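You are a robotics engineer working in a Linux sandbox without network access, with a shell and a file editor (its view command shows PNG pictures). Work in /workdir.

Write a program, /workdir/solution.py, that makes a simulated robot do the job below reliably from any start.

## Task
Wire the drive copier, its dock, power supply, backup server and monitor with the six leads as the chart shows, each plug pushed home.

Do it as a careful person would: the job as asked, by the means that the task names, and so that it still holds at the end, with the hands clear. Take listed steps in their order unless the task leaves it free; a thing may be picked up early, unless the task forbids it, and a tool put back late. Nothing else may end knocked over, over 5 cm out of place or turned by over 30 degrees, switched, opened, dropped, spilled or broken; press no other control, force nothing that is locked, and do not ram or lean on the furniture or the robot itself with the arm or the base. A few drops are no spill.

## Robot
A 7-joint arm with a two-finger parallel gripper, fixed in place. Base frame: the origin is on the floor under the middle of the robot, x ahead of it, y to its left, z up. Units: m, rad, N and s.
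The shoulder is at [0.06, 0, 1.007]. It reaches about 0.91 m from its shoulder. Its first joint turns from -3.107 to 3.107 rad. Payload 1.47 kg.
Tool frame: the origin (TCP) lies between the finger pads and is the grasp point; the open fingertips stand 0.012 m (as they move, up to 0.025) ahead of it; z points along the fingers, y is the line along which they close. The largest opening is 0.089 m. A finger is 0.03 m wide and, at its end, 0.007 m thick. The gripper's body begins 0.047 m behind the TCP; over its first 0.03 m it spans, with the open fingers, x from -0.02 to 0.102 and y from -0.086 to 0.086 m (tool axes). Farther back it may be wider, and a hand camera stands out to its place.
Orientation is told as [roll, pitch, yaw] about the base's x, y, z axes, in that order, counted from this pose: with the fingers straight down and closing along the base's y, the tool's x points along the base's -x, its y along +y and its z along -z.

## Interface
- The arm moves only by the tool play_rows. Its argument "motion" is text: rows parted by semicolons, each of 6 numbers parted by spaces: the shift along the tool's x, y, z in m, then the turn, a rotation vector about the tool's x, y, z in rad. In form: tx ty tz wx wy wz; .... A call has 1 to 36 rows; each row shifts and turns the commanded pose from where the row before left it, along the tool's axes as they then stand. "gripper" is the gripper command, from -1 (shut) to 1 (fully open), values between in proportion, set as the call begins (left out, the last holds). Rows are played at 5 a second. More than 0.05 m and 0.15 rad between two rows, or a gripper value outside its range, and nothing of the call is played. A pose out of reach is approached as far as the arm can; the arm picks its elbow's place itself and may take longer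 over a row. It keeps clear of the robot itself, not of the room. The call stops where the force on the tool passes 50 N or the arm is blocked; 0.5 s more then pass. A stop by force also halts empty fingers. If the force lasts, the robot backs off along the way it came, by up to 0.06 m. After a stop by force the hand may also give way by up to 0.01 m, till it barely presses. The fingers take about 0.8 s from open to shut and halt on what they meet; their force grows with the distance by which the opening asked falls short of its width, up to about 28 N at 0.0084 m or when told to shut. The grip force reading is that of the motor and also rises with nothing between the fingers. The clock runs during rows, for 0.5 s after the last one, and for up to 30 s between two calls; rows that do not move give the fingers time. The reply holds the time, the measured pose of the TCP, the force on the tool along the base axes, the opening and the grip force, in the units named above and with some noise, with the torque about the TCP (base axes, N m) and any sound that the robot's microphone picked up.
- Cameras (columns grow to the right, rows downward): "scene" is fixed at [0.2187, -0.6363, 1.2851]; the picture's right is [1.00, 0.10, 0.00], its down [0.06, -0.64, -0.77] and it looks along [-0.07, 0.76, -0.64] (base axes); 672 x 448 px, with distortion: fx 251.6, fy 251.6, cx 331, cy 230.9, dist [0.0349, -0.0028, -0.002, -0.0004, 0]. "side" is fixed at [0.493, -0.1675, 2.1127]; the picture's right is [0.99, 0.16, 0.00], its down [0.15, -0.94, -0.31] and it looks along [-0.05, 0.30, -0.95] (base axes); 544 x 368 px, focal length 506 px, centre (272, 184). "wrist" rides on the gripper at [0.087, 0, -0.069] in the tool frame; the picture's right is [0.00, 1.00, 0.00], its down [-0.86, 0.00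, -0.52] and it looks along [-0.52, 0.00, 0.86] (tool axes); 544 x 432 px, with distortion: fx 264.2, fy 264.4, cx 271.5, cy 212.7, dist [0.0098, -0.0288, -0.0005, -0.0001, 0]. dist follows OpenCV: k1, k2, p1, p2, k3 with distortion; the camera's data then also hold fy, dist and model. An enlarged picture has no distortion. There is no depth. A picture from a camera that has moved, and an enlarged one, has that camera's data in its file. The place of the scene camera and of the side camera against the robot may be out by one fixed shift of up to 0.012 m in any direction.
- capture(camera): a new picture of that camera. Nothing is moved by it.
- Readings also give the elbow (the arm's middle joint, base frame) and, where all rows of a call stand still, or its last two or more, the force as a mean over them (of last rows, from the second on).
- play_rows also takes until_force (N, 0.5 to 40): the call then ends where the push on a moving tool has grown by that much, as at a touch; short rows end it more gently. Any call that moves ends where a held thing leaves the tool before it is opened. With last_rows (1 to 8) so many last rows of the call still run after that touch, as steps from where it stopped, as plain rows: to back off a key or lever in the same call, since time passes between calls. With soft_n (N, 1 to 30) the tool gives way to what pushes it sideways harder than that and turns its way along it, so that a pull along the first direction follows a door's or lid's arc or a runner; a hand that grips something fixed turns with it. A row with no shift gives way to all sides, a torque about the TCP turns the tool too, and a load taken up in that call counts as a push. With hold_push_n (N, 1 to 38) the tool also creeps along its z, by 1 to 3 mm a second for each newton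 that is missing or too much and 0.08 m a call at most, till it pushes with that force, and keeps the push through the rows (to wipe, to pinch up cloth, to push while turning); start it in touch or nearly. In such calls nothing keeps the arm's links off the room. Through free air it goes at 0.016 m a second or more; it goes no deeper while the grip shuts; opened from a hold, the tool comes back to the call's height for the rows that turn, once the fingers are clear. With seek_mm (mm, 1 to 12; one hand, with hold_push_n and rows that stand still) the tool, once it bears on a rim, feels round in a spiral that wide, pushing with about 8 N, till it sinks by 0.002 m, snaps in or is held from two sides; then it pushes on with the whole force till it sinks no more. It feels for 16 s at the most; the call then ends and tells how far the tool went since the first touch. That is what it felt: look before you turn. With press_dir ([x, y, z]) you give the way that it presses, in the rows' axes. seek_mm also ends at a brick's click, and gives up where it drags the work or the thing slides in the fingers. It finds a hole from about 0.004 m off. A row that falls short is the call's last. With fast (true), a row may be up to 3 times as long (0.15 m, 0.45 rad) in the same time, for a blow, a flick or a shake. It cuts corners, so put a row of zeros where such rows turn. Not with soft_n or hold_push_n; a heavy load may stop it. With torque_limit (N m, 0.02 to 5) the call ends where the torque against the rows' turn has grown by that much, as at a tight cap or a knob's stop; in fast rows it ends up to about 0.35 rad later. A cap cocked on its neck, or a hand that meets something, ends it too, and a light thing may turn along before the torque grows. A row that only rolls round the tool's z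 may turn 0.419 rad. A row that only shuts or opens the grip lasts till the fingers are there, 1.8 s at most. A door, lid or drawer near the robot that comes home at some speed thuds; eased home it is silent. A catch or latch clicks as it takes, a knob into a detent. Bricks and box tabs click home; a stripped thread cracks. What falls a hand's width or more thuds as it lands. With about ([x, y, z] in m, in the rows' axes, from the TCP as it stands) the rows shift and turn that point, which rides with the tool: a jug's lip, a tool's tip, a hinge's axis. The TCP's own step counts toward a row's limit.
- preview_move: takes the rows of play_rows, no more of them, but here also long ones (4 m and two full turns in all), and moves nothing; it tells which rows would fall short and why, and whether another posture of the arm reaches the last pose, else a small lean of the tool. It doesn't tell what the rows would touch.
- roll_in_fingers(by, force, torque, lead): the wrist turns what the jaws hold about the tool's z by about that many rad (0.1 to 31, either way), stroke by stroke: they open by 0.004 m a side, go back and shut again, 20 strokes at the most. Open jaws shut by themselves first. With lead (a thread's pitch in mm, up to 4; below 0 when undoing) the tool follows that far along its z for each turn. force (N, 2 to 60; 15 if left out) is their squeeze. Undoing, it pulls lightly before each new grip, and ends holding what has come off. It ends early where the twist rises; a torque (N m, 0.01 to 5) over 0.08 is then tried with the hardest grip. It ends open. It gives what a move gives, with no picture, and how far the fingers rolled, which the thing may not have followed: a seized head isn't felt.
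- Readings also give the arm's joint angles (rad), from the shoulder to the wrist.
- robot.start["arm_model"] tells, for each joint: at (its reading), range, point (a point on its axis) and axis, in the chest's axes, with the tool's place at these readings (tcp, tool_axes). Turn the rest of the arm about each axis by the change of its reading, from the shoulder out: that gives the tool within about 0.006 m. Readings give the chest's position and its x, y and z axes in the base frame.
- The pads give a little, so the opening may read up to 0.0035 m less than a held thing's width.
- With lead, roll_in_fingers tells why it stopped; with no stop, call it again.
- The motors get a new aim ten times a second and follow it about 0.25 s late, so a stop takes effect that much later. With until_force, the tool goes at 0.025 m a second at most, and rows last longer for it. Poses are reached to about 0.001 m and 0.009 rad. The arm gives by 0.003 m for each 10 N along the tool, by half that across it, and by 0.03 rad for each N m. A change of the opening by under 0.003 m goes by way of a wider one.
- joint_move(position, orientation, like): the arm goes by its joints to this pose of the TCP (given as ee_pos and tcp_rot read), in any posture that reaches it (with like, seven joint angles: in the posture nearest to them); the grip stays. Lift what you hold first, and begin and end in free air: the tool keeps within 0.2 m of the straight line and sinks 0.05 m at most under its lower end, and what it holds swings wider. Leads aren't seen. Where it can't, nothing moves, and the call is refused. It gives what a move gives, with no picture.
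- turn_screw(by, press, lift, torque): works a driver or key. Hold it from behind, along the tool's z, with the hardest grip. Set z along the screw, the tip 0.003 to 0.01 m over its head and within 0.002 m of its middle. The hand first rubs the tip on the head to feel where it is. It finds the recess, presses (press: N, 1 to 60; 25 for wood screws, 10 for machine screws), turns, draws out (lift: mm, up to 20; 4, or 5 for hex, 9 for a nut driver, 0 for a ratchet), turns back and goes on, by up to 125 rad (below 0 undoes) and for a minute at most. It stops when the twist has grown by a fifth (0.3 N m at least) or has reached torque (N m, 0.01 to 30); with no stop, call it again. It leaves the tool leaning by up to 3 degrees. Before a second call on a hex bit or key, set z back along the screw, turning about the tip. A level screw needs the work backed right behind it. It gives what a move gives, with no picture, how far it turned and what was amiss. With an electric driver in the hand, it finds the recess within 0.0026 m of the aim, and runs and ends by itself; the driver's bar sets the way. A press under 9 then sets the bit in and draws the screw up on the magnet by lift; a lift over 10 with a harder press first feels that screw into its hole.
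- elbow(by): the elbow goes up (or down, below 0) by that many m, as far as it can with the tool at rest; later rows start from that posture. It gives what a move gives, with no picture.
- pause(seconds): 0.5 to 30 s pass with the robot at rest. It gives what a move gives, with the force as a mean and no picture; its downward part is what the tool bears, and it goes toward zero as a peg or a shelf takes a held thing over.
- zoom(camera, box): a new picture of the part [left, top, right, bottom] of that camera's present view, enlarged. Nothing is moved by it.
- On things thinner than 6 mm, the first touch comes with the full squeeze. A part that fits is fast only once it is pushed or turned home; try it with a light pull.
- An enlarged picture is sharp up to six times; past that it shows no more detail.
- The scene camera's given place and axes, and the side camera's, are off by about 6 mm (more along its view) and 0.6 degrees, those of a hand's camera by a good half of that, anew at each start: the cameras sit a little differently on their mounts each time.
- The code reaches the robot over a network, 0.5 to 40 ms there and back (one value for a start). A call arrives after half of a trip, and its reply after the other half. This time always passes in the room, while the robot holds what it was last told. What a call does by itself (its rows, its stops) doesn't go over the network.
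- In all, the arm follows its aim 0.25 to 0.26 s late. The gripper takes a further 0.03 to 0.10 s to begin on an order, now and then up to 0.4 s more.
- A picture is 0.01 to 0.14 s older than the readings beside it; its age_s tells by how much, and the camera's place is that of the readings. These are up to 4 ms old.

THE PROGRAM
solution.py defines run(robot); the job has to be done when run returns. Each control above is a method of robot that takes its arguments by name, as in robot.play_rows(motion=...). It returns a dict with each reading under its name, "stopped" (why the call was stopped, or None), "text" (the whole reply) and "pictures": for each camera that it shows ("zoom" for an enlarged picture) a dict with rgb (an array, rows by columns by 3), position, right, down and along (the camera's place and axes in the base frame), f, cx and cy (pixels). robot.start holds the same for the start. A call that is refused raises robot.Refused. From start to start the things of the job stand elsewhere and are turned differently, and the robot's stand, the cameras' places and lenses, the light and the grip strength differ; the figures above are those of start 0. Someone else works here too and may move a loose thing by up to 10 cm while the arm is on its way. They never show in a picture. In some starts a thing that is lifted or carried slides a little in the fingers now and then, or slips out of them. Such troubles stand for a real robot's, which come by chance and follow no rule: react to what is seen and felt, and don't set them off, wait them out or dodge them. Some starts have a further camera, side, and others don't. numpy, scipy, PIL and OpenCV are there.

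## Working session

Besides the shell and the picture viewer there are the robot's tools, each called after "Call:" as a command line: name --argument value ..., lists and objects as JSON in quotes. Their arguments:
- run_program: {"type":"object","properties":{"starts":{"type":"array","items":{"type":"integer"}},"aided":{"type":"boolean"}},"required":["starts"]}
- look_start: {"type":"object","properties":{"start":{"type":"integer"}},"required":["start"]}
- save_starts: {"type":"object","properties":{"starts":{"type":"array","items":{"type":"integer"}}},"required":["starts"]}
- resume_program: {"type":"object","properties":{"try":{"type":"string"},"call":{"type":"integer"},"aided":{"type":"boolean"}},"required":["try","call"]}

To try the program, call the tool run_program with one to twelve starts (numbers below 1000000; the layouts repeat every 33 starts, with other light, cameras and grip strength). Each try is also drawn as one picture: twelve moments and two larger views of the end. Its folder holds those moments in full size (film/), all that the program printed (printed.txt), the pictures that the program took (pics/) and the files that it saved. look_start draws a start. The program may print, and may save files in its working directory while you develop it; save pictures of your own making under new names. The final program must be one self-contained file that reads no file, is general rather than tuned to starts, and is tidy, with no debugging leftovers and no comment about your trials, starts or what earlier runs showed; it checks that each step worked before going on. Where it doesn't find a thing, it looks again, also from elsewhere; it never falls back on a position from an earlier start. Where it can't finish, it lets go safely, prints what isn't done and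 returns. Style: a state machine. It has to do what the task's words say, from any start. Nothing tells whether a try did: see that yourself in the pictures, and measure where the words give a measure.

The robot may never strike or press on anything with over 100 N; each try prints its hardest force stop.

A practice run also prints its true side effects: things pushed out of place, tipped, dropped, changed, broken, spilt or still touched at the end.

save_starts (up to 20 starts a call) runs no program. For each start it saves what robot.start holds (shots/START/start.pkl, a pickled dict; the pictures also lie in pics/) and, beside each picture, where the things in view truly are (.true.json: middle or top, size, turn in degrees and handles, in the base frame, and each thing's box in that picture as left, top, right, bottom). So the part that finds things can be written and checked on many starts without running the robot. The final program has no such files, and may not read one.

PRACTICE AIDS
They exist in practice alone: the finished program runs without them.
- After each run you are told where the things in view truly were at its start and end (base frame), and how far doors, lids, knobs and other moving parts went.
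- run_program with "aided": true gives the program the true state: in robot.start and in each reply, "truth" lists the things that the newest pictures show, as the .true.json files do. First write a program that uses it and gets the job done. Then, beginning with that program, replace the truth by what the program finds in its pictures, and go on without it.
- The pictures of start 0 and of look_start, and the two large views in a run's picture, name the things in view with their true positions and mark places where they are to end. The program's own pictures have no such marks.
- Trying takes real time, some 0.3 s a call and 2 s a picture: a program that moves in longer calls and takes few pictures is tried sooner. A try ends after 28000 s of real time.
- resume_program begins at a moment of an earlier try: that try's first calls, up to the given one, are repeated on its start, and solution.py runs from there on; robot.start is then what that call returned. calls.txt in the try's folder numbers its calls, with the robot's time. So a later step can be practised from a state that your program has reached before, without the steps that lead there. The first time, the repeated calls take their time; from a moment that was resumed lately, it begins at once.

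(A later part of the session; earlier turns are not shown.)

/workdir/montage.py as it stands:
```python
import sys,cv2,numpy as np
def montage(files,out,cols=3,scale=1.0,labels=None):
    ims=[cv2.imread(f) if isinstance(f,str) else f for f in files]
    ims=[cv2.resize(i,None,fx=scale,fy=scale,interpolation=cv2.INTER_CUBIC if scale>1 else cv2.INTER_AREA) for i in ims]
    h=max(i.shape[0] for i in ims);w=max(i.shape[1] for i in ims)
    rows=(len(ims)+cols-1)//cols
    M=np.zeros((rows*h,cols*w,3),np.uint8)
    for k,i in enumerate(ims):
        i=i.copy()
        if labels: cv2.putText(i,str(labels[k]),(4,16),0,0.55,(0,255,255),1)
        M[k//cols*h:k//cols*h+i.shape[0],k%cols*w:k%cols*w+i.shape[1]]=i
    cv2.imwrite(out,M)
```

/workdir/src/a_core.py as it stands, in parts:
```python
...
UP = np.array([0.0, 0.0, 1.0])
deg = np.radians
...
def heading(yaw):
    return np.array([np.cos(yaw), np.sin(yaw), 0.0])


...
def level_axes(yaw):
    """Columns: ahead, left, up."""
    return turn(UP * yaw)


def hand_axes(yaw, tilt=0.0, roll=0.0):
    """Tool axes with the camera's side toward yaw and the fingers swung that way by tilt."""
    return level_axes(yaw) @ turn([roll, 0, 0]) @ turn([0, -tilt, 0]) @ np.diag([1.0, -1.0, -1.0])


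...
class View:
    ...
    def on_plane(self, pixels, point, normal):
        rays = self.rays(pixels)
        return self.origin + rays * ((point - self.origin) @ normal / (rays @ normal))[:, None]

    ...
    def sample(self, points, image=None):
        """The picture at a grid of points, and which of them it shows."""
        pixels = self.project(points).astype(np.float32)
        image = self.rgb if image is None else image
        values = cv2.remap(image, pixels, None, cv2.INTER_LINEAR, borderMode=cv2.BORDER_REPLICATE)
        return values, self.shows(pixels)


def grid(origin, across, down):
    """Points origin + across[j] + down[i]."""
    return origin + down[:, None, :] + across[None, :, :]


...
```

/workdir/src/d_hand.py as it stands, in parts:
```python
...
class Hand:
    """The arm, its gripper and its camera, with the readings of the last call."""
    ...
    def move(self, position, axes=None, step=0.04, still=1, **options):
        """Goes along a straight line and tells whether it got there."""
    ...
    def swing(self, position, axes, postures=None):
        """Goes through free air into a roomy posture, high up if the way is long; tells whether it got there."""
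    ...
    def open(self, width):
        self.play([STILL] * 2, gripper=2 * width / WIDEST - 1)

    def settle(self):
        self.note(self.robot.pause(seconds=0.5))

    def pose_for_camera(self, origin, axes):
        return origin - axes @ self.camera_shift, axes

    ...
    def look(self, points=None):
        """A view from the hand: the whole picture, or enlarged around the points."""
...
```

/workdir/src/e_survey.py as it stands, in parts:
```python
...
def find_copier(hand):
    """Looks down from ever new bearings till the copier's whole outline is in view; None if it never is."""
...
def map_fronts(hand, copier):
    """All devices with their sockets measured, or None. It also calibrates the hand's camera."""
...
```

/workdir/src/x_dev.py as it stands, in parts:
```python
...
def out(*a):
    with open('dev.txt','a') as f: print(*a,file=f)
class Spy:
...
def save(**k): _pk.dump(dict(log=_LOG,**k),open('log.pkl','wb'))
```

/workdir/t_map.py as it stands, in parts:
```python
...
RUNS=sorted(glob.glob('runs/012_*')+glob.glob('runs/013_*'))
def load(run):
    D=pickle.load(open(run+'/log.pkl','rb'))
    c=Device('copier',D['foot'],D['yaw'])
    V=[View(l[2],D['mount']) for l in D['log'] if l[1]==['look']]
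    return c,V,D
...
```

```bash
cd /workdir && cat src/b_bench.py src/e_survey.py src/x_dev.py src/x_s2.py t_map.py m.py
```

```text
# ---------------------------------------------------------------- the devices and their sockets

USUAL_BENCH = 0.74
SOCKET_HEIGHT = 0.034
BOX_HEIGHT, BOX_DEPTH = 0.085, 0.115
RIM = 0.0008
HOLES = {"usb": (0.0130, 0.0055), "barrel": (0.0060, 0.0060), "network": (0.0128, 0.0090), "video": (0.0150, 0.0055)}

# Each device's place along the row (to the right of the copier's middle), its width, whether its
# front is dark, and its sockets with their kind and their place from the front's middle.
DEVICES = {
    "dock": (-0.380, 0.155, True, {"OLD": ("usb", -0.050), "NEW": ("usb", 0.0), "POWER": ("barrel", 0.050)}),
    "supply": (-0.215, 0.110, False, {"DOCK": ("barrel", -0.027), "COPIER": ("barrel", 0.027)}),
    "copier": (0.0, 0.254, True, {"POWER": ("barrel", -0.100), "SOURCE": ("usb", -0.050), "TARGET": ("usb", 0.0),
                                  "NETWORK": ("network", 0.050), "SCREEN": ("video", 0.100)}),
    "server": (0.210, 0.100, False, {"NETWORK": ("network", 0.0)}),
    "monitor": (0.365, 0.147, True, {"SCREEN": ("video", -0.020)}),
}


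class Device:
    """A box on the bench. foot is the middle of its front's lower edge; yaw points into the front."""

    def __init__(self, name, foot, yaw):
        self.name, self.foot, self.yaw = name, np.array(foot), yaw
        self.place, self.width, self.dark, self.sockets = DEVICES[name]
        self.views = []

    @property
    def inward(self):
        return heading(self.yaw)

    @property
    def right(self):
        return heading(self.yaw - np.pi / 2)

    def socket(self, label):
        return self.foot + self.sockets[label][1] * self.right + SOCKET_HEIGHT * UP

    def patch(self, view, middle, half, pitch):
        """The front around a point as seen square on, in the colour that reflections spoil least."""
        across, down = (np.arange(-round(h / pitch), round(h / pitch) + 1)[:, None] * pitch for h in half)
        rgb, shown = view.sample(grid(middle, across * self.right, -down * UP))
        return rgb.min(2).astype(np.float32), shown


def detail(image, sigma):
    return image - cv2.GaussianBlur(image, (0, 0), sigma)


def socket_template(kind, dark, pitch):
    """A socket as it looks square on: a dark hole in a light rim."""
    half = np.array(HOLES[kind]) / 2
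    x, y = np.meshgrid(*(np.arange(-round((h + 0.003) / pitch), round((h + 0.003) / pitch) + 1) * pitch for h in half))
    out = np.hypot(x, y) - half[0] if kind == "barrel" else np.maximum(np.abs(x) - half[0], np.abs(y) - half[1])
    drawn = np.clip(out / pitch + 0.5, 0, 1) - dark * 0.9 * np.clip((out - RIM) / pitch + 0.5, 0, 1)
    return detail(cv2.GaussianBlur(drawn.astype(np.float32), (0, 0), 0.0004 / pitch), 0.0015 / pitch)


def search_front(device, reach, swing):
    """Moves the device, by up to reach and swing, to where its sockets show best in its views.

    Gives their mean likeness there.
    """
    pitch, half = 0.0004, np.array([device.width / 2 + 2 * reach, 0.015 + 1.5 * reach])
    middle = device.foot + SOCKET_HEIGHT * UP
    steps = np.arange(-reach, reach + 0.001, 0.002)
    across, depth, rise, yaw = (a.ravel()[:, None] for a in np.meshgrid(
        steps, steps, np.arange(-0.008, 0.009, 0.002), np.arange(-swing, swing + 0.001, deg(1.5))))
    shifts = across * device.right + depth * device.inward + rise * UP
    total = 0.0
    for view in device.views:
        image = detail(device.patch(view, middle, half, pitch)[0], 0.0015 / pitch)
        for kind, place in device.sockets.values():
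            template = socket_template(kind, device.dark, pitch)
            likeness = cv2.matchTemplate(image, template, cv2.TM_CCOEFF_NORMED)
            likeness = cv2.GaussianBlur(cv2.dilate(np.maximum(likeness, 0), np.ones((13, 13))), (0, 0), 2)
            rays = middle - view.origin + shifts + place * (np.cos(yaw) * device.right + np.sin(yaw) * device.inward)
            seen = rays * ((middle - view.origin) @ device.inward / (rays @ device.inward))[:, None]
            seen += view.origin - middle
            rows, columns = (np.clip(along / pitch + size / 2, 0, size - 1).astype(int)
                             for along, size in zip((-seen[:, 2], seen @ device.right), likeness.shape))
            total = total + likeness[rows, columns]
    best = np.argmax(total)
    device.foot, device.yaw = device.foot + shifts[best], device.yaw + yaw[best, 0]
    return total[best] / len(device.views) / len(device.sockets)


def best_match(image, template):
    """The template's offset from the image's middle in pixels, and how alike they are there."""
    match = cv2.matchTemplate(image, template, cv2.TM_CCOEFF_NORMED)
    _, likeness, _, (x, y) = cv2.minMaxLoc(match)
    if not (0 < x < match.shape[1] - 1 and 0 < y < match.shape[0] - 1):
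        return np.zeros(2), 0.0
    fine = [(a - c) / (2 * min(a - 2 * b + c, -1e-9)) for a, b, c in (match[y, x - 1:x + 2], match[y - 1:y + 2, x])]
    return np.array([x, y]) + fine - (np.array(match.shape[::-1]) - 1) / 2, likeness


def sight_socket(device, label, view, reach):
    """The pixel of a socket's middle, or None."""
    pitch, kind = 0.00015, device.sockets[label][0]
    middle = device.socket(label)
    image, shown = device.patch(view, middle, np.array(HOLES[kind]) / 2 + 0.003 + reach, pitch)
    offset, likeness = best_match(detail(image, 0.0015 / pitch), socket_template(kind, device.dark, pitch))
    if likeness < 0.5 or shown.mean() < 0.8:
        return None
    return view.project(middle + pitch * (offset[0] * device.right - offset[1] * UP))


def sight_lettering(device, first, second):
    """Pairs of pixels at which two views show the same bit of the lettering on a front."""
    pitch, half, pairs = 0.00025, np.array([0.009, 0.007]), []
    for height in (0.052, 0.067):
        for place in np.arange(-device.width / 2 + 0.016, device.width / 2 - 0.015, 0.017):
            middle = device.foot + place * device.right + height * UP
            template, shown = device.patch(first, middle, half, pitch)
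            image, also = device.patch(second, middle, half + 0.004, pitch)
            if not (shown.all() and also.all()) or np.diff(template, axis=1).std() < 2.5:
                continue
            offset, likeness = best_match(detail(image, 6), detail(template, 6))
            if likeness > 0.8:
                moved = middle + pitch * (offset[0] * device.right - offset[1] * UP)
                pairs.append((first.project(middle), second.project(moved)))
    return np.array(pairs).reshape(-1, 2, 2)


def adjust(devices, mount, reach):
    """Fits the row of devices and the camera's mount to all views of the fronts.

    Gives the mount and, for each device, its sockets' worst miss (infinite if one went unseen).
    """
    sights, ties = [], []
    for device in devices:
        sights += [(device, label, view, sight_socket(device, label, view, reach))
                   for view in device.views for label in device.sockets]
        ties += [(device, a, b, sight_lettering(device, a, b)) for a, b in zip(device.views, device.views[1:])]

    def miss(device, label, view, pixel):
        return view.on_plane(pixel, device.foot, device.inward)[0] - device.socket(label)

    def residuals(x):
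        for device, (across, depth) in zip(devices, x[10:].reshape(-1, 2)):
            device.yaw = x[9]
            device.foot = x[6:9] + (device.place + across) * device.right + depth * device.inward
            for view in device.views:
                view.set_mount(x[:6])
        errors = [miss(*sight) / 0.0001 for sight in sights if sight[3] is not None]
        errors += [(a.on_plane(pairs[:, 0], device.foot, device.inward)
                    - b.on_plane(pairs[:, 1], device.foot, device.inward)).ravel() / 0.0002
                   for device, a, b, pairs in ties if len(pairs)]
        return np.concatenate(errors + [x[:3] / 0.004, x[3:6] / 0.008, x[10:] / 0.0003])

    first = devices[0]
    offsets = [((d.foot - first.foot) @ first.right - d.place, (d.foot - first.foot) @ first.inward) for d in devices]
    x = least_squares(residuals, np.r_[mount, first.foot, first.yaw, np.ravel(offsets)],
                      loss="soft_l1", x_scale=0.01, max_nfev=60).x
    residuals(x)
    return x[:6], {device: max(np.inf if s[3] is None else np.linalg.norm(miss(*s)) for s in sights if s[0] is device)
                   for device in devices}


def blue_outlines(view):
    hsv = cv2.cvtColor(cv2.GaussianBlur(view.rgb, (0, 0), 1.0), cv2.COLOR_RGB2HSV)
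    mask = cv2.morphologyEx(cv2.inRange(hsv, (98, 85, 22), (122, 255, 255)), cv2.MORPH_CLOSE, np.ones((3, 3)))
    outlines = cv2.findContours(mask, cv2.RETR_EXTERNAL, cv2.CHAIN_APPROX_NONE)[0]
    return [outline[:, 0] for outline in sorted(outlines, key=cv2.contourArea, reverse=True)[:4]]


def spot_copier(views, shoulder):
    """Roughly where the largest blue thing within reach is, or None."""
    best, largest = None, 0.004
    for view in views:
        for outline in blue_outlines(view):
            point = view.on_plane(outline.mean(0), (USUAL_BENCH + 0.05) * UP, UP)[0]
            depth = (point - view.origin) @ view.axes[:, 2]
            area = cv2.contourArea(outline) * (depth / view.focal[0]) ** 2
            if depth > 0 and area > largest and np.hypot(*(point - shoulder)[:2]) < 0.9:
                best, largest = point, area
    return best


def fit_copier(view, middle, yaw):
    """The copier from its outline in a view from above, or None."""
    outlines = blue_outlines(view)
    if not outlines or not view.shows(outlines[0], 2).all():
        return None
    angles = np.arange(32) * np.pi / 16
    directions = np.array([np.cos(angles), np.sin(angles)])
    extent = (outlines[0] @ directions).max(0)
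    corners = np.array([[a, b, c] for a in (0, BOX_DEPTH) for b in (-0.127, 0.127) for c in (0.004, 0.080)])

    def residuals(x):
        return (view.project(x[:3] + corners @ level_axes(x[3]).T) @ directions).max(0) - extent

    foot = middle - 0.05 * (heading(yaw) + UP)
    fit = min((least_squares(residuals, np.r_[foot, yaw + swing], loss="soft_l1", x_scale=[0.01, 0.01, 0.01, 0.1])
               for swing in (0.0, 0.6, -0.6)), key=lambda result: result.cost)
    return Device("copier", fit.x[:3], fit.x[3]) if np.median(np.abs(fit.fun)) < 3 else None


# ---------------------------------------------------------------- finding the bench

def find_copier(hand):
    """Looks down from ever new bearings till the copier's whole outline is in view; None if it never is."""
    shoulder = hand.chain.shoulder
    spot = spot_copier([View(picture) for picture in hand.robot.start["pictures"].values()], shoulder)
    sweep = [shoulder + 0.55 * heading(yaw) for yaw in deg([0, 50, -50, 100, -100])]
    for target in ([] if spot is None else [spot]) + sweep:
        for _ in range(3):
            yaw = yaw_of(target - shoulder)
            if not hand.perch(np.r_[target[:2], USUAL_BENCH], 0.39, [yaw], deg([33, 20, 45])):
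                break
            view = hand.look()
            target = spot_copier([view], shoulder)
            if target is None:
                break
            copier = fit_copier(view, target, yaw)
            if copier is not None:
                return copier
    return None


def view_front(hand, device, side, steep):
    """Adds a close view of a device's front, from its left (side 1) or its right (side -1)."""
    target = device.foot + 0.04 * UP
    bearing = device.yaw + np.clip(wrap(yaw_of(target - hand.chain.shoulder) - device.yaw), -0.3, 0.3)
    for tilt, elevation, aside in deg([(54, 42, 22), (46, 46, 22), (38, 54, 22), (34, 56, 32), (38, 54, 5)])[2 * steep:]:
        yaw = bearing - side * aside
        origin = target + 0.235 * (np.sin(elevation) * UP - np.cos(elevation) * heading(yaw))
        if hand.swing(*hand.pose_for_camera(origin, hand_axes(yaw, tilt))):
            hand.settle()
            device.views.append(hand.look([target + across * (device.width / 2 + 0.025) * device.right + rise * UP
                                           for across in (-1, 1) for rise in (-0.05, 0.05)]))
            return


def map_fronts(hand, copier):
    """All devices with their sockets measured, or None. It also calibrates the hand's camera."""
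    devices = []
    for index, name in enumerate(("copier", "supply", "dock", "server", "monitor")):
        device = Device(name, copier.foot + DEVICES[name][0] * copier.right, copier.yaw) if devices else copier
        for side, steep in ((1, index % 2), (-1, 1 - index % 2), (1, 1 - index % 2), (-1, index % 2)):
            view_front(hand, device, side, steep)
            if len(device.views) >= 2 and search_front(device, 0.025, 0.0 if devices else deg(9)) > 0.4:
                break
        else:
            return None
        devices.append(device)
        adjust(devices[:1], hand.mount, 0.004)
    for reach in (0.005, 0.003, 0.002):
        hand.mount, misses = adjust(devices, hand.mount, reach)
    return {device.name: device for device in devices} if max(misses.values()) < 0.0015 else None


import pickle as _pk, time as _tm, traceback as _tb
np.set_printoptions(suppress=True,linewidth=220,precision=4)
_LOG=[]
def out(*a):
    with open('dev.txt','a') as f: print(*a,file=f)
class Spy:
    def __init__(s,r): s.r=r; s.start=r.start; s.Refused=r.Refused; s.n=0; s.last=r.start
    def __getattr__(s,name):
        f=getattr(s.r,name)
        def g(**k):
            import sys
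            fr=sys._getframe(1); names=[]
            while fr and len(names)<4 and fr.f_code.co_name not in('run','run0'):
                if fr.f_code.co_name not in('play','<listcomp>','<genexpr>'): names.append(fr.f_code.co_name)
                fr=fr.f_back
            try: r=f(**k)
            except s.Refused as e:
                out('   REFUSED',name,'<'.join(names),str(e)[:300]); raise
            s.n+=1
            if name not in('zoom','capture','preview_move'): s.last=r
            extra=[l[:170] for l in r['text'].split('\n') if l.split(':')[0] not in ('time','ee_pos','tcp_rot','force','ft_torque','width','grip_force','joint angles','elbow','chest position','chest axes','mean force') and 'joints allow' not in l and 'changed by as much' not in l and name not in('zoom','capture')]
            if name in('zoom','capture'):
                _LOG.append((s.n,names,list(r['pictures'].values())[0],s.last['ee_pos'],s.last['tcp_rot'],s.last['width']))
                out('   #%d'%s.n,name,'<'.join(names),'pic',len(_LOG)-1)
            elif name!='pause':
                out('   #%d'%s.n,name,'<'.join(names),'t',r['time'],'p',r['ee_pos'],'F',r['force'],'w',r['width'],'q',np.round(r['joint angles'],1),'STOP' if r['stopped'] else '',extra or '')
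            return r
        return g
def save(**k): _pk.dump(dict(log=_LOG,**k),open('log.pkl','wb'))
def run(robot):
    robot=Spy(robot); hand=Hand(robot); t=_tm.time()
    copier=find_copier(hand); out('copier',copier and (copier.foot,np.degrees(copier.yaw)))
    devs=map_fronts(hand,copier)
    if devs is None: save(); out('FAILED'); return
    c=devs['copier']; out('row',c.foot,np.degrees(c.yaw),'mount',hand.mount*1e3,'real',_tm.time()-t)
    hand.open(0.089)
    for du in (0.24,-0.26):
        mid=c.foot+du*c.right
        ok=hand.perch(mid-0.17*c.inward,0.36,[c.yaw],deg([15,0,30,45]))
        out('station',ok); hand.look()
        for a in(-1,1):
            hand.look([mid+a*x*c.right+y*c.inward for x in(-0.015,0.27) for y in(-0.32,0)])
    import itertools
    for du in (-0.40,-0.04,0.2):
        for dn in (-0.15,):
            T=c.foot+du*c.right+dn*c.inward
            if hand.perch(T,0.2,[c.yaw+np.pi/2,c.yaw],deg([30,15,0])): hand.look([T+a*c.right+b*c.inward for a in(-.07,.07) for b in(-.11,.11)])
    save(foot=c.foot,yaw=c.yaw,mount=hand.mount)
import sys,pickle,glob
exec(open('src/a_core.py').read()+open('src/b_bench.py').read())
from montage import montage
np.set_printoptions(suppress=True,linewidth=200,precision=4)
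RUNS=sorted(glob.glob('runs/012_*')+glob.glob('runs/013_*'))
def load(run):
    D=pickle.load(open(run+'/log.pkl','rb'))
    c=Device('copier',D['foot'],D['yaw'])
    V=[View(l[2],D['mount']) for l in D['log'] if l[1]==['look']]
    return c,V,D
if __name__=='__main__':
    ims=[]
    for run in RUNS:
        c,V,D=load(run); pitch=0.0013
        P=grid(c.foot+0.005*UP,np.arange(-0.55,0.5,pitch)[:,None]*c.right,-np.arange(0,0.34,pitch)[:,None]*c.inward)
        M=np.zeros(P.shape,np.uint8)
        for v in (V[1],V[2],V[4],V[5]):
            im,ok=v.sample(P); M[ok]=im[ok]
        ims.append(M[...,::-1])
    montage(ims,'v/a.png',2,1,[r[9:] for r in RUNS])
import sys,glob
from montage import montage
run=sys.argv[1]; cols=int(sys.argv[2]) if len(sys.argv)>2 else 3
f=[x for x in sorted(glob.glob(f'runs/{run}/pics/*.png')) if '/000_' not in x]
if len(sys.argv)>3: f=eval('f['+sys.argv[3]+']')
montage(f,'v/a.png',cols,float(sys.argv[4]) if len(sys.argv)>4 else 0.8,[x.split('/')[-1][:-4] for x in f])
```

```bash
cd /workdir && export OMP_NUM_THREADS=1 OPENBLAS_NUM_THREADS=1 && cat > t_o.py <<'E'
from t_map import *
ims=[]
for run in RUNS[:3]:
    c,V,D=load(run); pitch=0.0006
    P=grid(c.foot+0.006*UP,np.arange(-0.55,0.5,pitch)[:,None]*c.right,-np.arange(0,0.32,pitch)[:,None]*c.inward)
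    M=np.zeros(P.shape,np.uint8)
    for v in (V[1],V[2],V[4],V[5]):
        im,ok=v.sample(P); M[ok]=im[ok]
    print(run,[ (v.size,v.focal[0].round()) for v in V])
    ims.append(M[...,::-1])
cv2.imwrite('v/a.png',np.vstack(ims))
E
python3 t_o.py; ls shots/0 shots/0/pics; cat shots/0/pics/*wrist.true.json | head -c 1500
```

```text
runs/012_start1 [(array([544, 432]), np.float64(264.0)), (array([544, 435]), np.float64(465.0)), (array([544, 435]), np.float64(462.0)), (array([544, 432]), np.float64(264.0)), (array([544, 435]), np.float64(479.0)), (array([544, 435]), np.float64(478.0)), (array([544, 435]), np.float64(486.0)), (array([544, 435]), np.float64(486.0)), (array([544, 435]), np.float64(411.0))]
runs/012_start3 [(array([544, 432]), np.float64(264.0)), (array([544, 435]), np.float64(467.0)), (array([544, 435]), np.float64(467.0)), (array([544, 432]), np.float64(264.0)), (array([544, 435]), np.float64(468.0)), (array([544, 435]), np.float64(464.0)), (array([544, 435]), np.float64(485.0)), (array([544, 435]), np.float64(483.0)), (array([544, 435]), np.float64(411.0))]
runs/013_start33 [(array([544, 432]), np.float64(264.0)), (array([544, 435]), np.float64(474.0)), (array([544, 435]), np.float64(474.0)), (array([544, 432]), np.float64(264.0)), (array([544, 435]), np.float64(472.0)), (array([544, 435]), np.float64(473.0)), (array([544, 435]), np.float64(500.0)), (array([544, 435]), np.float64(502.0)), (array([544, 435]), np.float64(420.0))]
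shots/0:
pics
start.pkl

shots/0/pics:
000_scene.json
000_scene.png
000_scene.true.json
000_side.json
000_side.png
000_side.true.json
000_wrist.json
000_wrist.png
000_wrist.true.json
{"time_s": 0.0, "things": [{"name": "red lead", "centre": [0.399, 0.411, 0.742], "corners": [[0.465, 0.305, 0.742], [0.489, 0.33, 0.742], [0.323, 0.536, 0.745], [0.293, 0.494, 0.745]], "top_z": 0.746, "box": [402, 46, 583, 183]}, {"name": "red plug", "centre": [0.275, 0.507, 0.745], "size": [0.017, 0.011, 0.047], "yaw": 54.0, "tilt": 90, "foot_top_z": [0.74, 0.751], "box": [552, 25, 585, 66]}, {"name": "red plug", "centre": [0.306, 0.549, 0.745], "size": [0.017, 0.011, 0.047], "yaw": 54.0, "tilt": 90, "foot_top_z": [0.74, 0.751], "box": [569, 54, 593, 89]}, {"name": "green lead", "centre": [0.256, 0.407, 0.742], "corners": [[0.14, 0.486, 0.745], [0.326, 0.312, 0.742], [0.354, 0.336, 0.742], [0.177, 0.523, 0.745]], "top_z": 0.746, "box": [424, -62, 597, 108]}, {"name": "green plug", "centre": [0.125, 0.501, 0.745], "size": [0.017, 0.011, 0.047], "yaw": 45.0, "tilt": 90, "foot_top_z": [0.74, 0.751]}, {"name": "green plug", "centre": [0.162, 0.538, 0.745], "size": [0.017, 0.011, 0.047], "yaw": 45.0, "tilt": 90, "foot_top_z": [0.74, 0.751]}, {"name": "white lead", "centre": [0.596, 0.291, 0.743], "corners": [[0.521, 0.323, 0.746], [0.627, 0.239, 0.742], [0.651, 0.261, 0.742], [0.556, 0.362, 0.746]], "top_z": 0.746, "box": [349, 199, 423, 254]}, {"name": "white plug", "centre": [0.505, 0.338, 0.746], "size": [0.012, 0.012, 0.048], "yaw": 48.0, "tilt": 90, "foot_top_z": [0.74, 0.752], "box": [405, 181, 432, 201]}, {"name": "white plug", "centre": [0.54, 0.377, 0.746], "size": [0.01
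```

View /workdir/v/a.png

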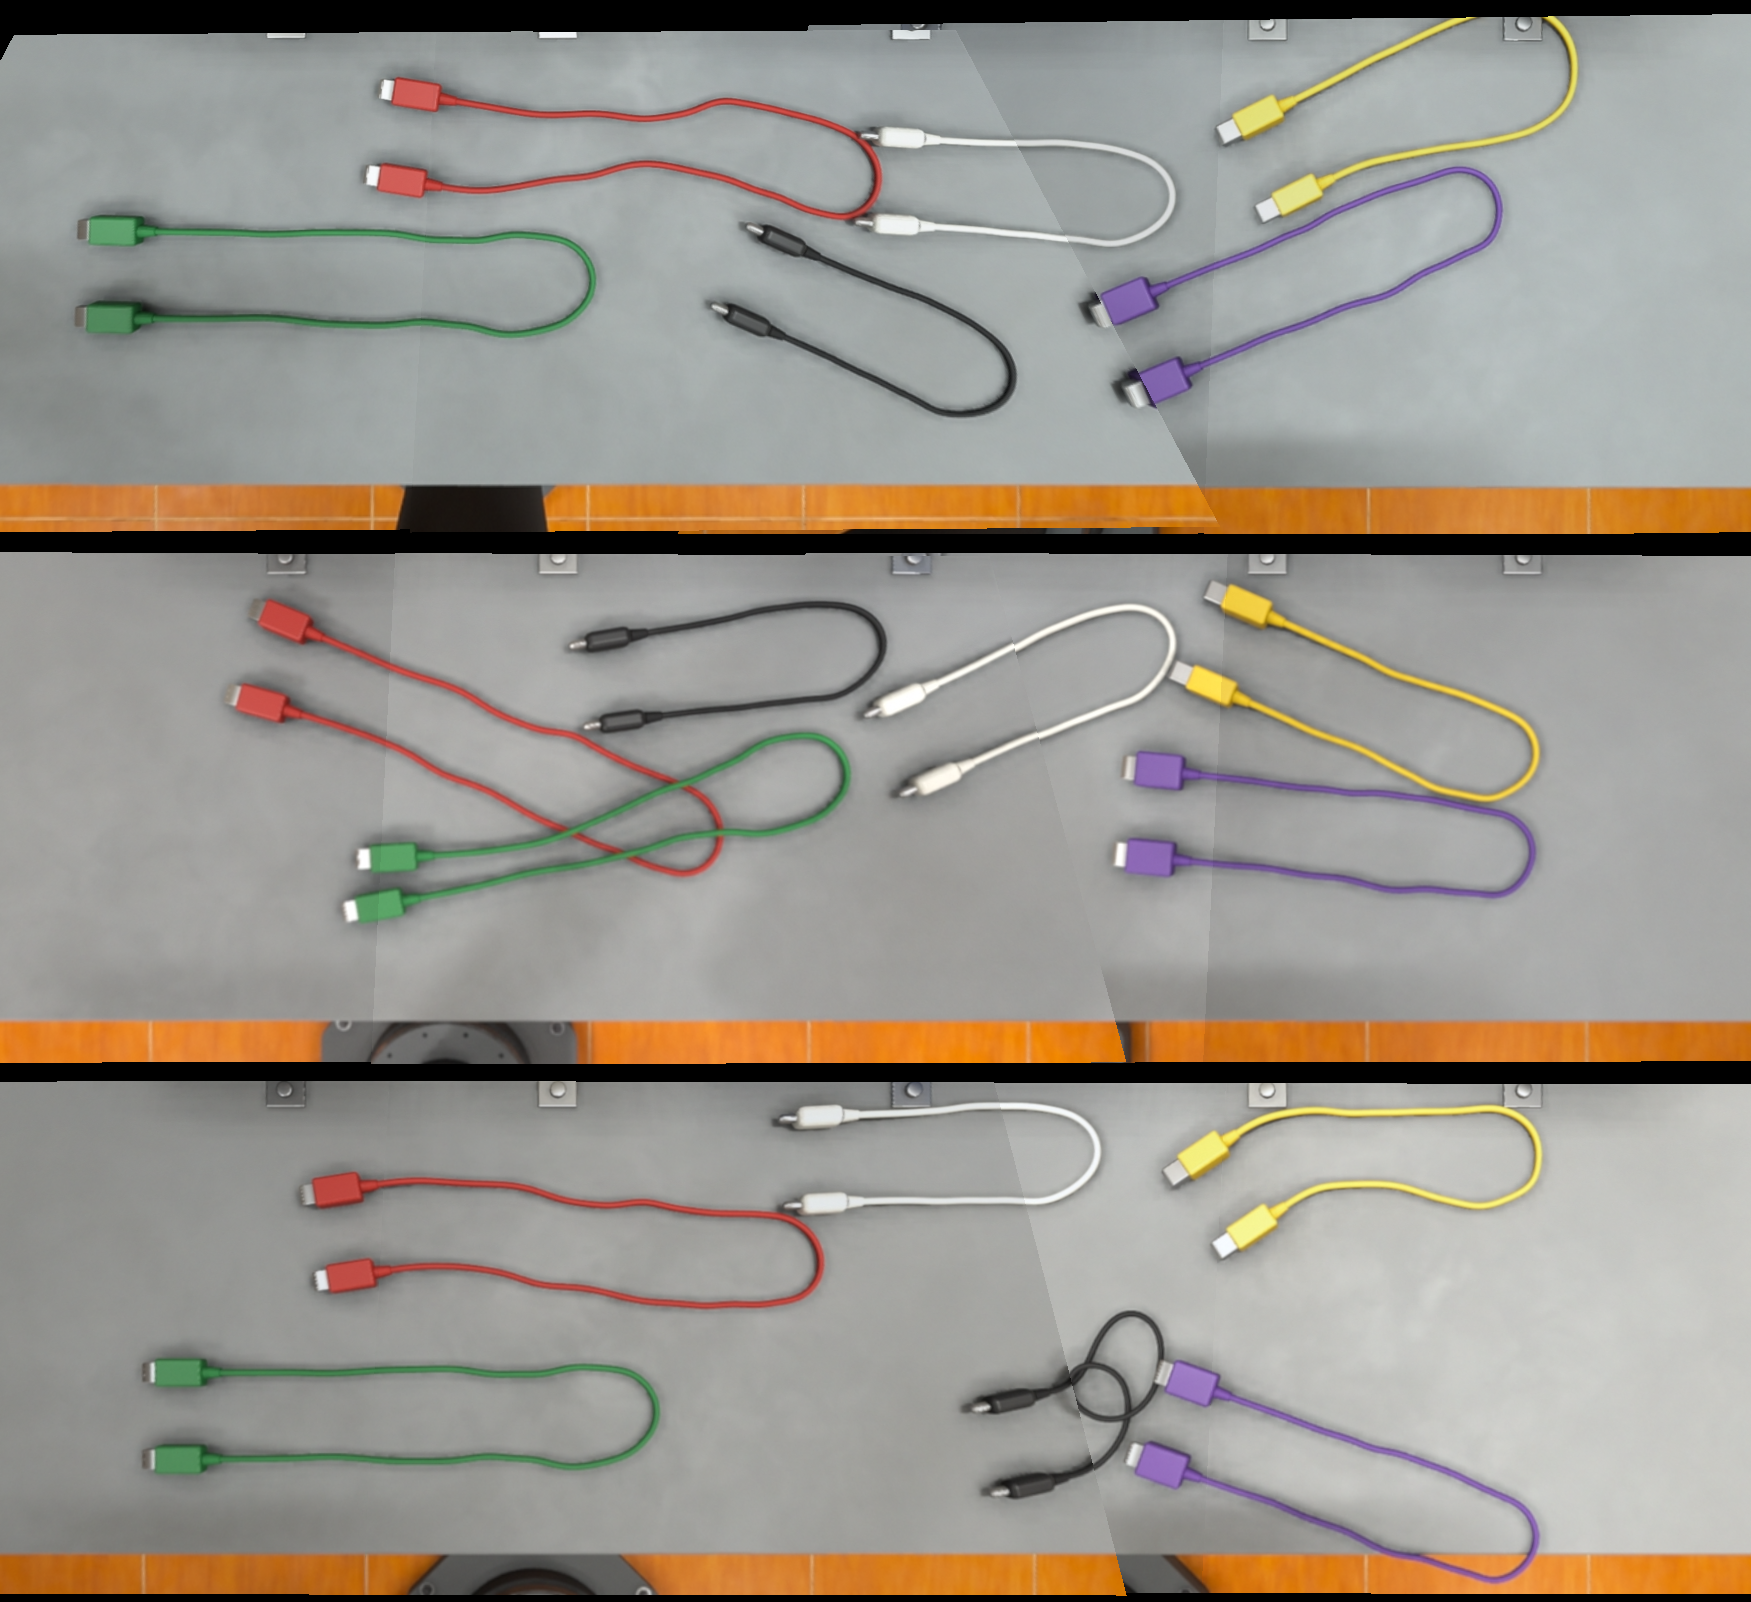

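```bash
cd /workdir && export OMP_NUM_THREADS=1 OPENBLAS_NUM_THREADS=1 && cat > src/x_e5.py <<'E'
def run(robot):
    robot=Spy(robot); hand=Hand(robot)
    copier=find_copier(hand); devs=map_fronts(hand,copier); c=devs['copier']
    hand.open(0.089)
    spots={'red':(-0.55+398*0.0006,-181*0.0006,0),'black':(-0.55+748*0.0006,-318*0.0006,-25),'white':(-0.55+897*0.0006,-224*0.0006,0),'yellow':(-0.55+1297*0.0006,-193*0.0006,22),'purple':(-0.55+1165*0.0006,-381*0.0006,22)}
    for k,(u,n,a) in spots.items():
        T=c.foot+u*c.right+n*c.inward+0.006*UP
        box=[T+a*c.right+b*c.inward for a in(-.035,.035) for b in(-.025,.025)]
        for yaw,tilt,el in((c.yaw,30,90),(c.yaw+np.pi/2,30,90),(c.yaw,65,25),(c.yaw,50,30)):
            origin=T+0.17*(np.sin(deg(el))*UP-np.cos(deg(el))*heading(yaw))
            if el<90: origin=T+0.26*(np.sin(deg(el+8))*UP-np.cos(deg(el+8))*heading(yaw))
            p,A=hand.pose_for_camera(origin,hand_axes(yaw,deg(tilt)))
            out(k,yaw,tilt,el,p)
            if p[2]>0.79 and hand.swing(p,A):
                hand.settle(); hand.look(box); hand.move(hand.position+0.1*UP)
    save(foot=c.foot,yaw=c.yaw,mount=hand.mount,spots=spots)
E
cat src/a_core.py src/b_bench.py src/d_hand.py src/e_survey.py src/x_dev.py src/x_e5.py > solution.py
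```

```text
(no output)
```

Call:
run_program --starts '[1]'

```text
start 1: the program ran to its end; ended at 122 s after 100 calls; force stops 0; side effects: none; picture: runs/017_start1/film.png
truly, at the start (base frame, m): red lead middle [0.438, -0.129, 0.742]; red plug middle [0.42, 0.033, 0.745], turned -9.0 degrees; red plug middle [0.472, 0.025, 0.745], turned -9.0 degrees; green lead middle [0.36, 0.045, 0.742]; green plug middle [0.338, 0.206, 0.745], turned -2.0 degrees; green plug middle [0.39, 0.204, 0.745], turned -2.0 degrees; white lead middle [0.414, -0.361, 0.743]; white plug middle [0.395, -0.261, 0.746], turned -4.0 degrees; white plug middle [0.447, -0.264, 0.746], turned -4.0 degrees; black lead middle [0.32, -0.274, 0.743]; black plug middle [0.337, -0.173, 0.746], turned -24.0 degrees; black plug middle [0.384, -0.194, 0.746], turned -24.0 degrees; yellow lead middle [0.477, -0.597, 0.744]; yellow plug middle [0.41, -0.502, 0.746], turned 26.0 degrees; yellow plug middle [0.457, -0.479, 0.746], turned 26.0 degrees; purple lead middle [0.374, -0.533, 0.743]
truly, at the end (base frame, m): red lead middle [0.438, -0.129, 0.742]; red plug middle [0.42, 0.033, 0.745], turned -9.0 degrees; red plug middle [0.472, 0.025, 0.745], turned -9.0 degrees; green lead middle [0.36, 0.045, 0.742]; green plug middle [0.338, 0.206, 0.745], turned -2.0 degrees; green plug middle [0.39, 0.204, 0.745], turned -2.0 degrees; white lead middle [0.414, -0.361, 0.743]; white plug middle [0.395, -0.261, 0.746], turned -4.0 degrees; white plug middle [0.447, -0.264, 0.746], turned -4.0 degrees; black lead middle [0.32, -0.274, 0.743]; black plug middle [0.337, -0.173, 0.746], turned -24.0 degrees; black plug middle [0.384, -0.194, 0.746], turned -24.0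 degrees; yellow lead middle [0.477, -0.597, 0.744]; yellow plug middle [0.41, -0.502, 0.746], turned 26.0 degrees; yellow plug middle [0.457, -0.479, 0.746], turned 26.0 degrees; purple lead middle [0.374, -0.533, 0.743]
```

```bash
cd /workdir && export OMP_NUM_THREADS=1 OPENBLAS_NUM_THREADS=1 && cat > t_o.py <<'E'
from t_map import *
c,V,D=load('runs/017_start1')
print(len(V)); ims=[]
for v in V:
    # nearest spot
    ctr=v.on_plane(v.size/2,c.foot+0.006*UP,UP)[0]
    k=min(D['spots'],key=lambda k:np.linalg.norm(c.foot+D['spots'][k][0]*c.right+D['spots'][k][1]*c.inward-ctr))
    u,n,a=D['spots'][k]; T=c.foot+u*c.right+n*c.inward+0.006*UP
    A=level_axes(c.yaw+np.pi/2+deg(a)); pitch=0.00015
    d=(v.origin-T); el=np.degrees(np.arcsin(d[2]/np.linalg.norm(d)))
    P=grid(T,-np.arange(-0.033,0.033,pitch)[:,None]*A[:,0],np.arange(-0.018,0.018,pitch)[:,None]*(A[:,1] if el>60 else -UP))
    im=v.sample(P)[0][...,::-1].copy()
    for x in np.arange(-0.03,0.031,0.005): cv2.line(im,(int((x+0.033)/pitch),0),(int((x+0.033)/pitch),10),(0,0,255))
    for x in np.arange(-0.015,0.016,0.005): cv2.line(im,(0,int((x+0.018)/pitch)),(10,int((x+0.018)/pitch)),(0,0,255))
    ims.append(im); print(k,round(el),v.focal[0].round())
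montage(ims,'v/a.png',4,1)
E
python3 t_o.py
```

```text
11
red 89 1037.0
black 89 1295.0
black 89 1047.0
white 89 1295.0
white 89 1047.0
white 38 1610.0
yellow 89 1307.0
yellow 37 1608.0
purple 89 1307.0
purple 89 1038.0
purple 37 1610.0
```

View /workdir/v/a.png

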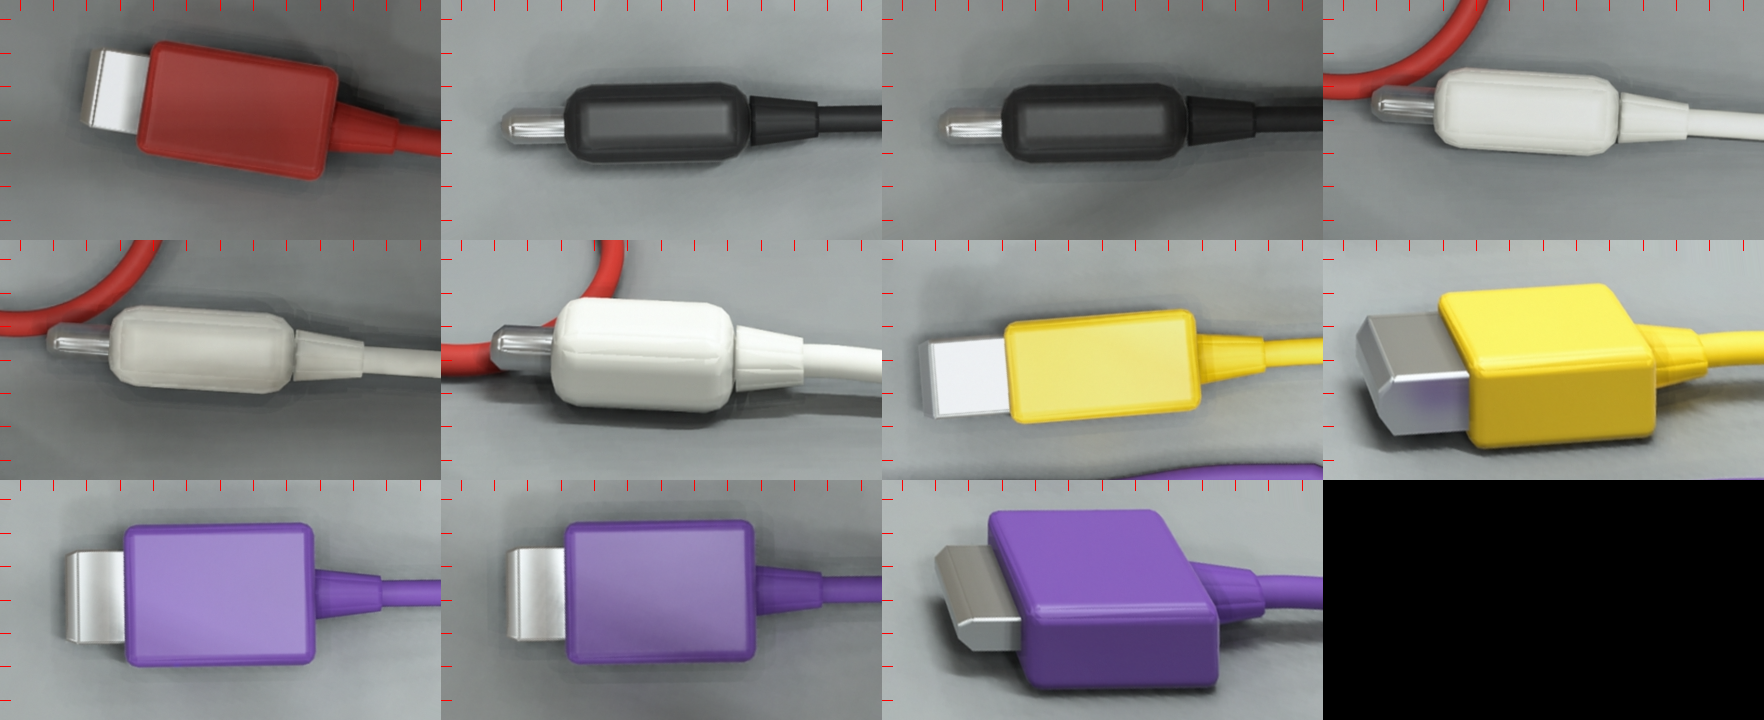

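```bash
cd /workdir && export OMP_NUM_THREADS=1 OPENBLAS_NUM_THREADS=1 && cat src/x_e2.py src/x_e3.py | head -40; python3 - <<'E'
import json,glob
seen=set()
for f in glob.glob('shots/0/pics/*.true.json'):
    for t in json.load(open(f))['things']:
        if 'plug' in t['name'] or 'lead' in t['name'] or t['name'] in seen: continue
        seen.add(t['name']); t.pop('box',None); print(t)
E
```

```text
def run(robot):
    A=Arm(robot); th=deg(30)
    S=np.array([0.3342,0.6236,0.774])-0.05*heading(deg(-45)); n=heading(deg(45)); u=heading(deg(-45))
    cl=np.array([-0.0001,0,0.0288]); R=hand_axes(deg(45),th)
    def where(tag):
        tip=A.p+A.R@(cl+R.T@n*0.0235)-S
        A.say('%s u %.1f n %.1f z %.1f'%(tag,tip@u*1e3,tip@n*1e3,tip[2]*1e3))
    where('start')
    A.play([np.zeros(6)]*5,hold_push_n=15,seek_mm=5,press_dir=list(map(float,A.R.T@n)));where('seek')
    A.play([np.zeros(6)]*3);where('rest')
    A.pic('in')
    A.play([np.zeros(6)]*8,hold_push_n=25,press_dir=list(map(float,A.R.T@n)));where('push')
    A.pic('in')
    for k in range(8):
        A.play(A.rows(A.p-0.002*n,A.R)+[np.zeros(6)]*3);where('pull')
    A.pic('out')
def run(robot):
    A=Arm(robot); th=deg(30)
    S=np.array([0.3342,0.6236,0.774])-0.05*heading(deg(-45)); n=heading(deg(45)); u=heading(deg(-45))
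    R0=hand_axes(deg(45),th); tipl=np.array([-0.0001,0,0.0288])+R0.T@n*0.0225
    box=lambda q,r=0.035: np.array([q+r*np.array([a,b,0]) for a in(-1,1) for b in(-1,1)])
    def where(tag):
        tip=A.p+A.R@tipl-S
        A.say('%s u %.1f n %.1f z %.1f'%(tag,tip@u*1e3,tip@n*1e3,tip[2]*1e3))
    A.out=lambda *a:None
    o=lambda *a:Arm.out(A,*a)
    for pitch,yaw,roll,du,dz in [(0,0,0,0,0),(0,0,0,1,0),(0,0,0,0,1.5),(0,0,0,3.5,3),(5,0,0,0,0),(10,0,0,0,0),(-10,0,0,0,0),(0,5,0,0,0),(0,10,0,0,0),(0,0,8,0,0),(16,0,0,0,0),(0,16,0,0,0)]:
        R=hand_axes(deg(45+yaw),th+deg(pitch),deg(roll))
        T=S+du*1e-3*u+dz*1e-3*UP
        A.out=lambda *a:None
        A.go(T-0.02*n-R@tipl,R,step=0.01,still=1); A.zoom('pre',box(A.p+A.R@tipl-0.015*n,0.025))
        A.go(T-0.003*n-R@tipl,R,step=0.01,still=1)
        A.out=o; o('--- pitch,yaw,roll,du,dz',pitch,yaw,roll,du,dz); where('at')
        A.play([np.zeros(6)]*3,hold_push_n=14,seek_mm=6,press_dir=list(map(float,A.R.T@n)));where('seek')
        A.play(A.rows(A.p-0.03*n,A.R,0.002),until_force=30);where('pull')
    A.save()
```

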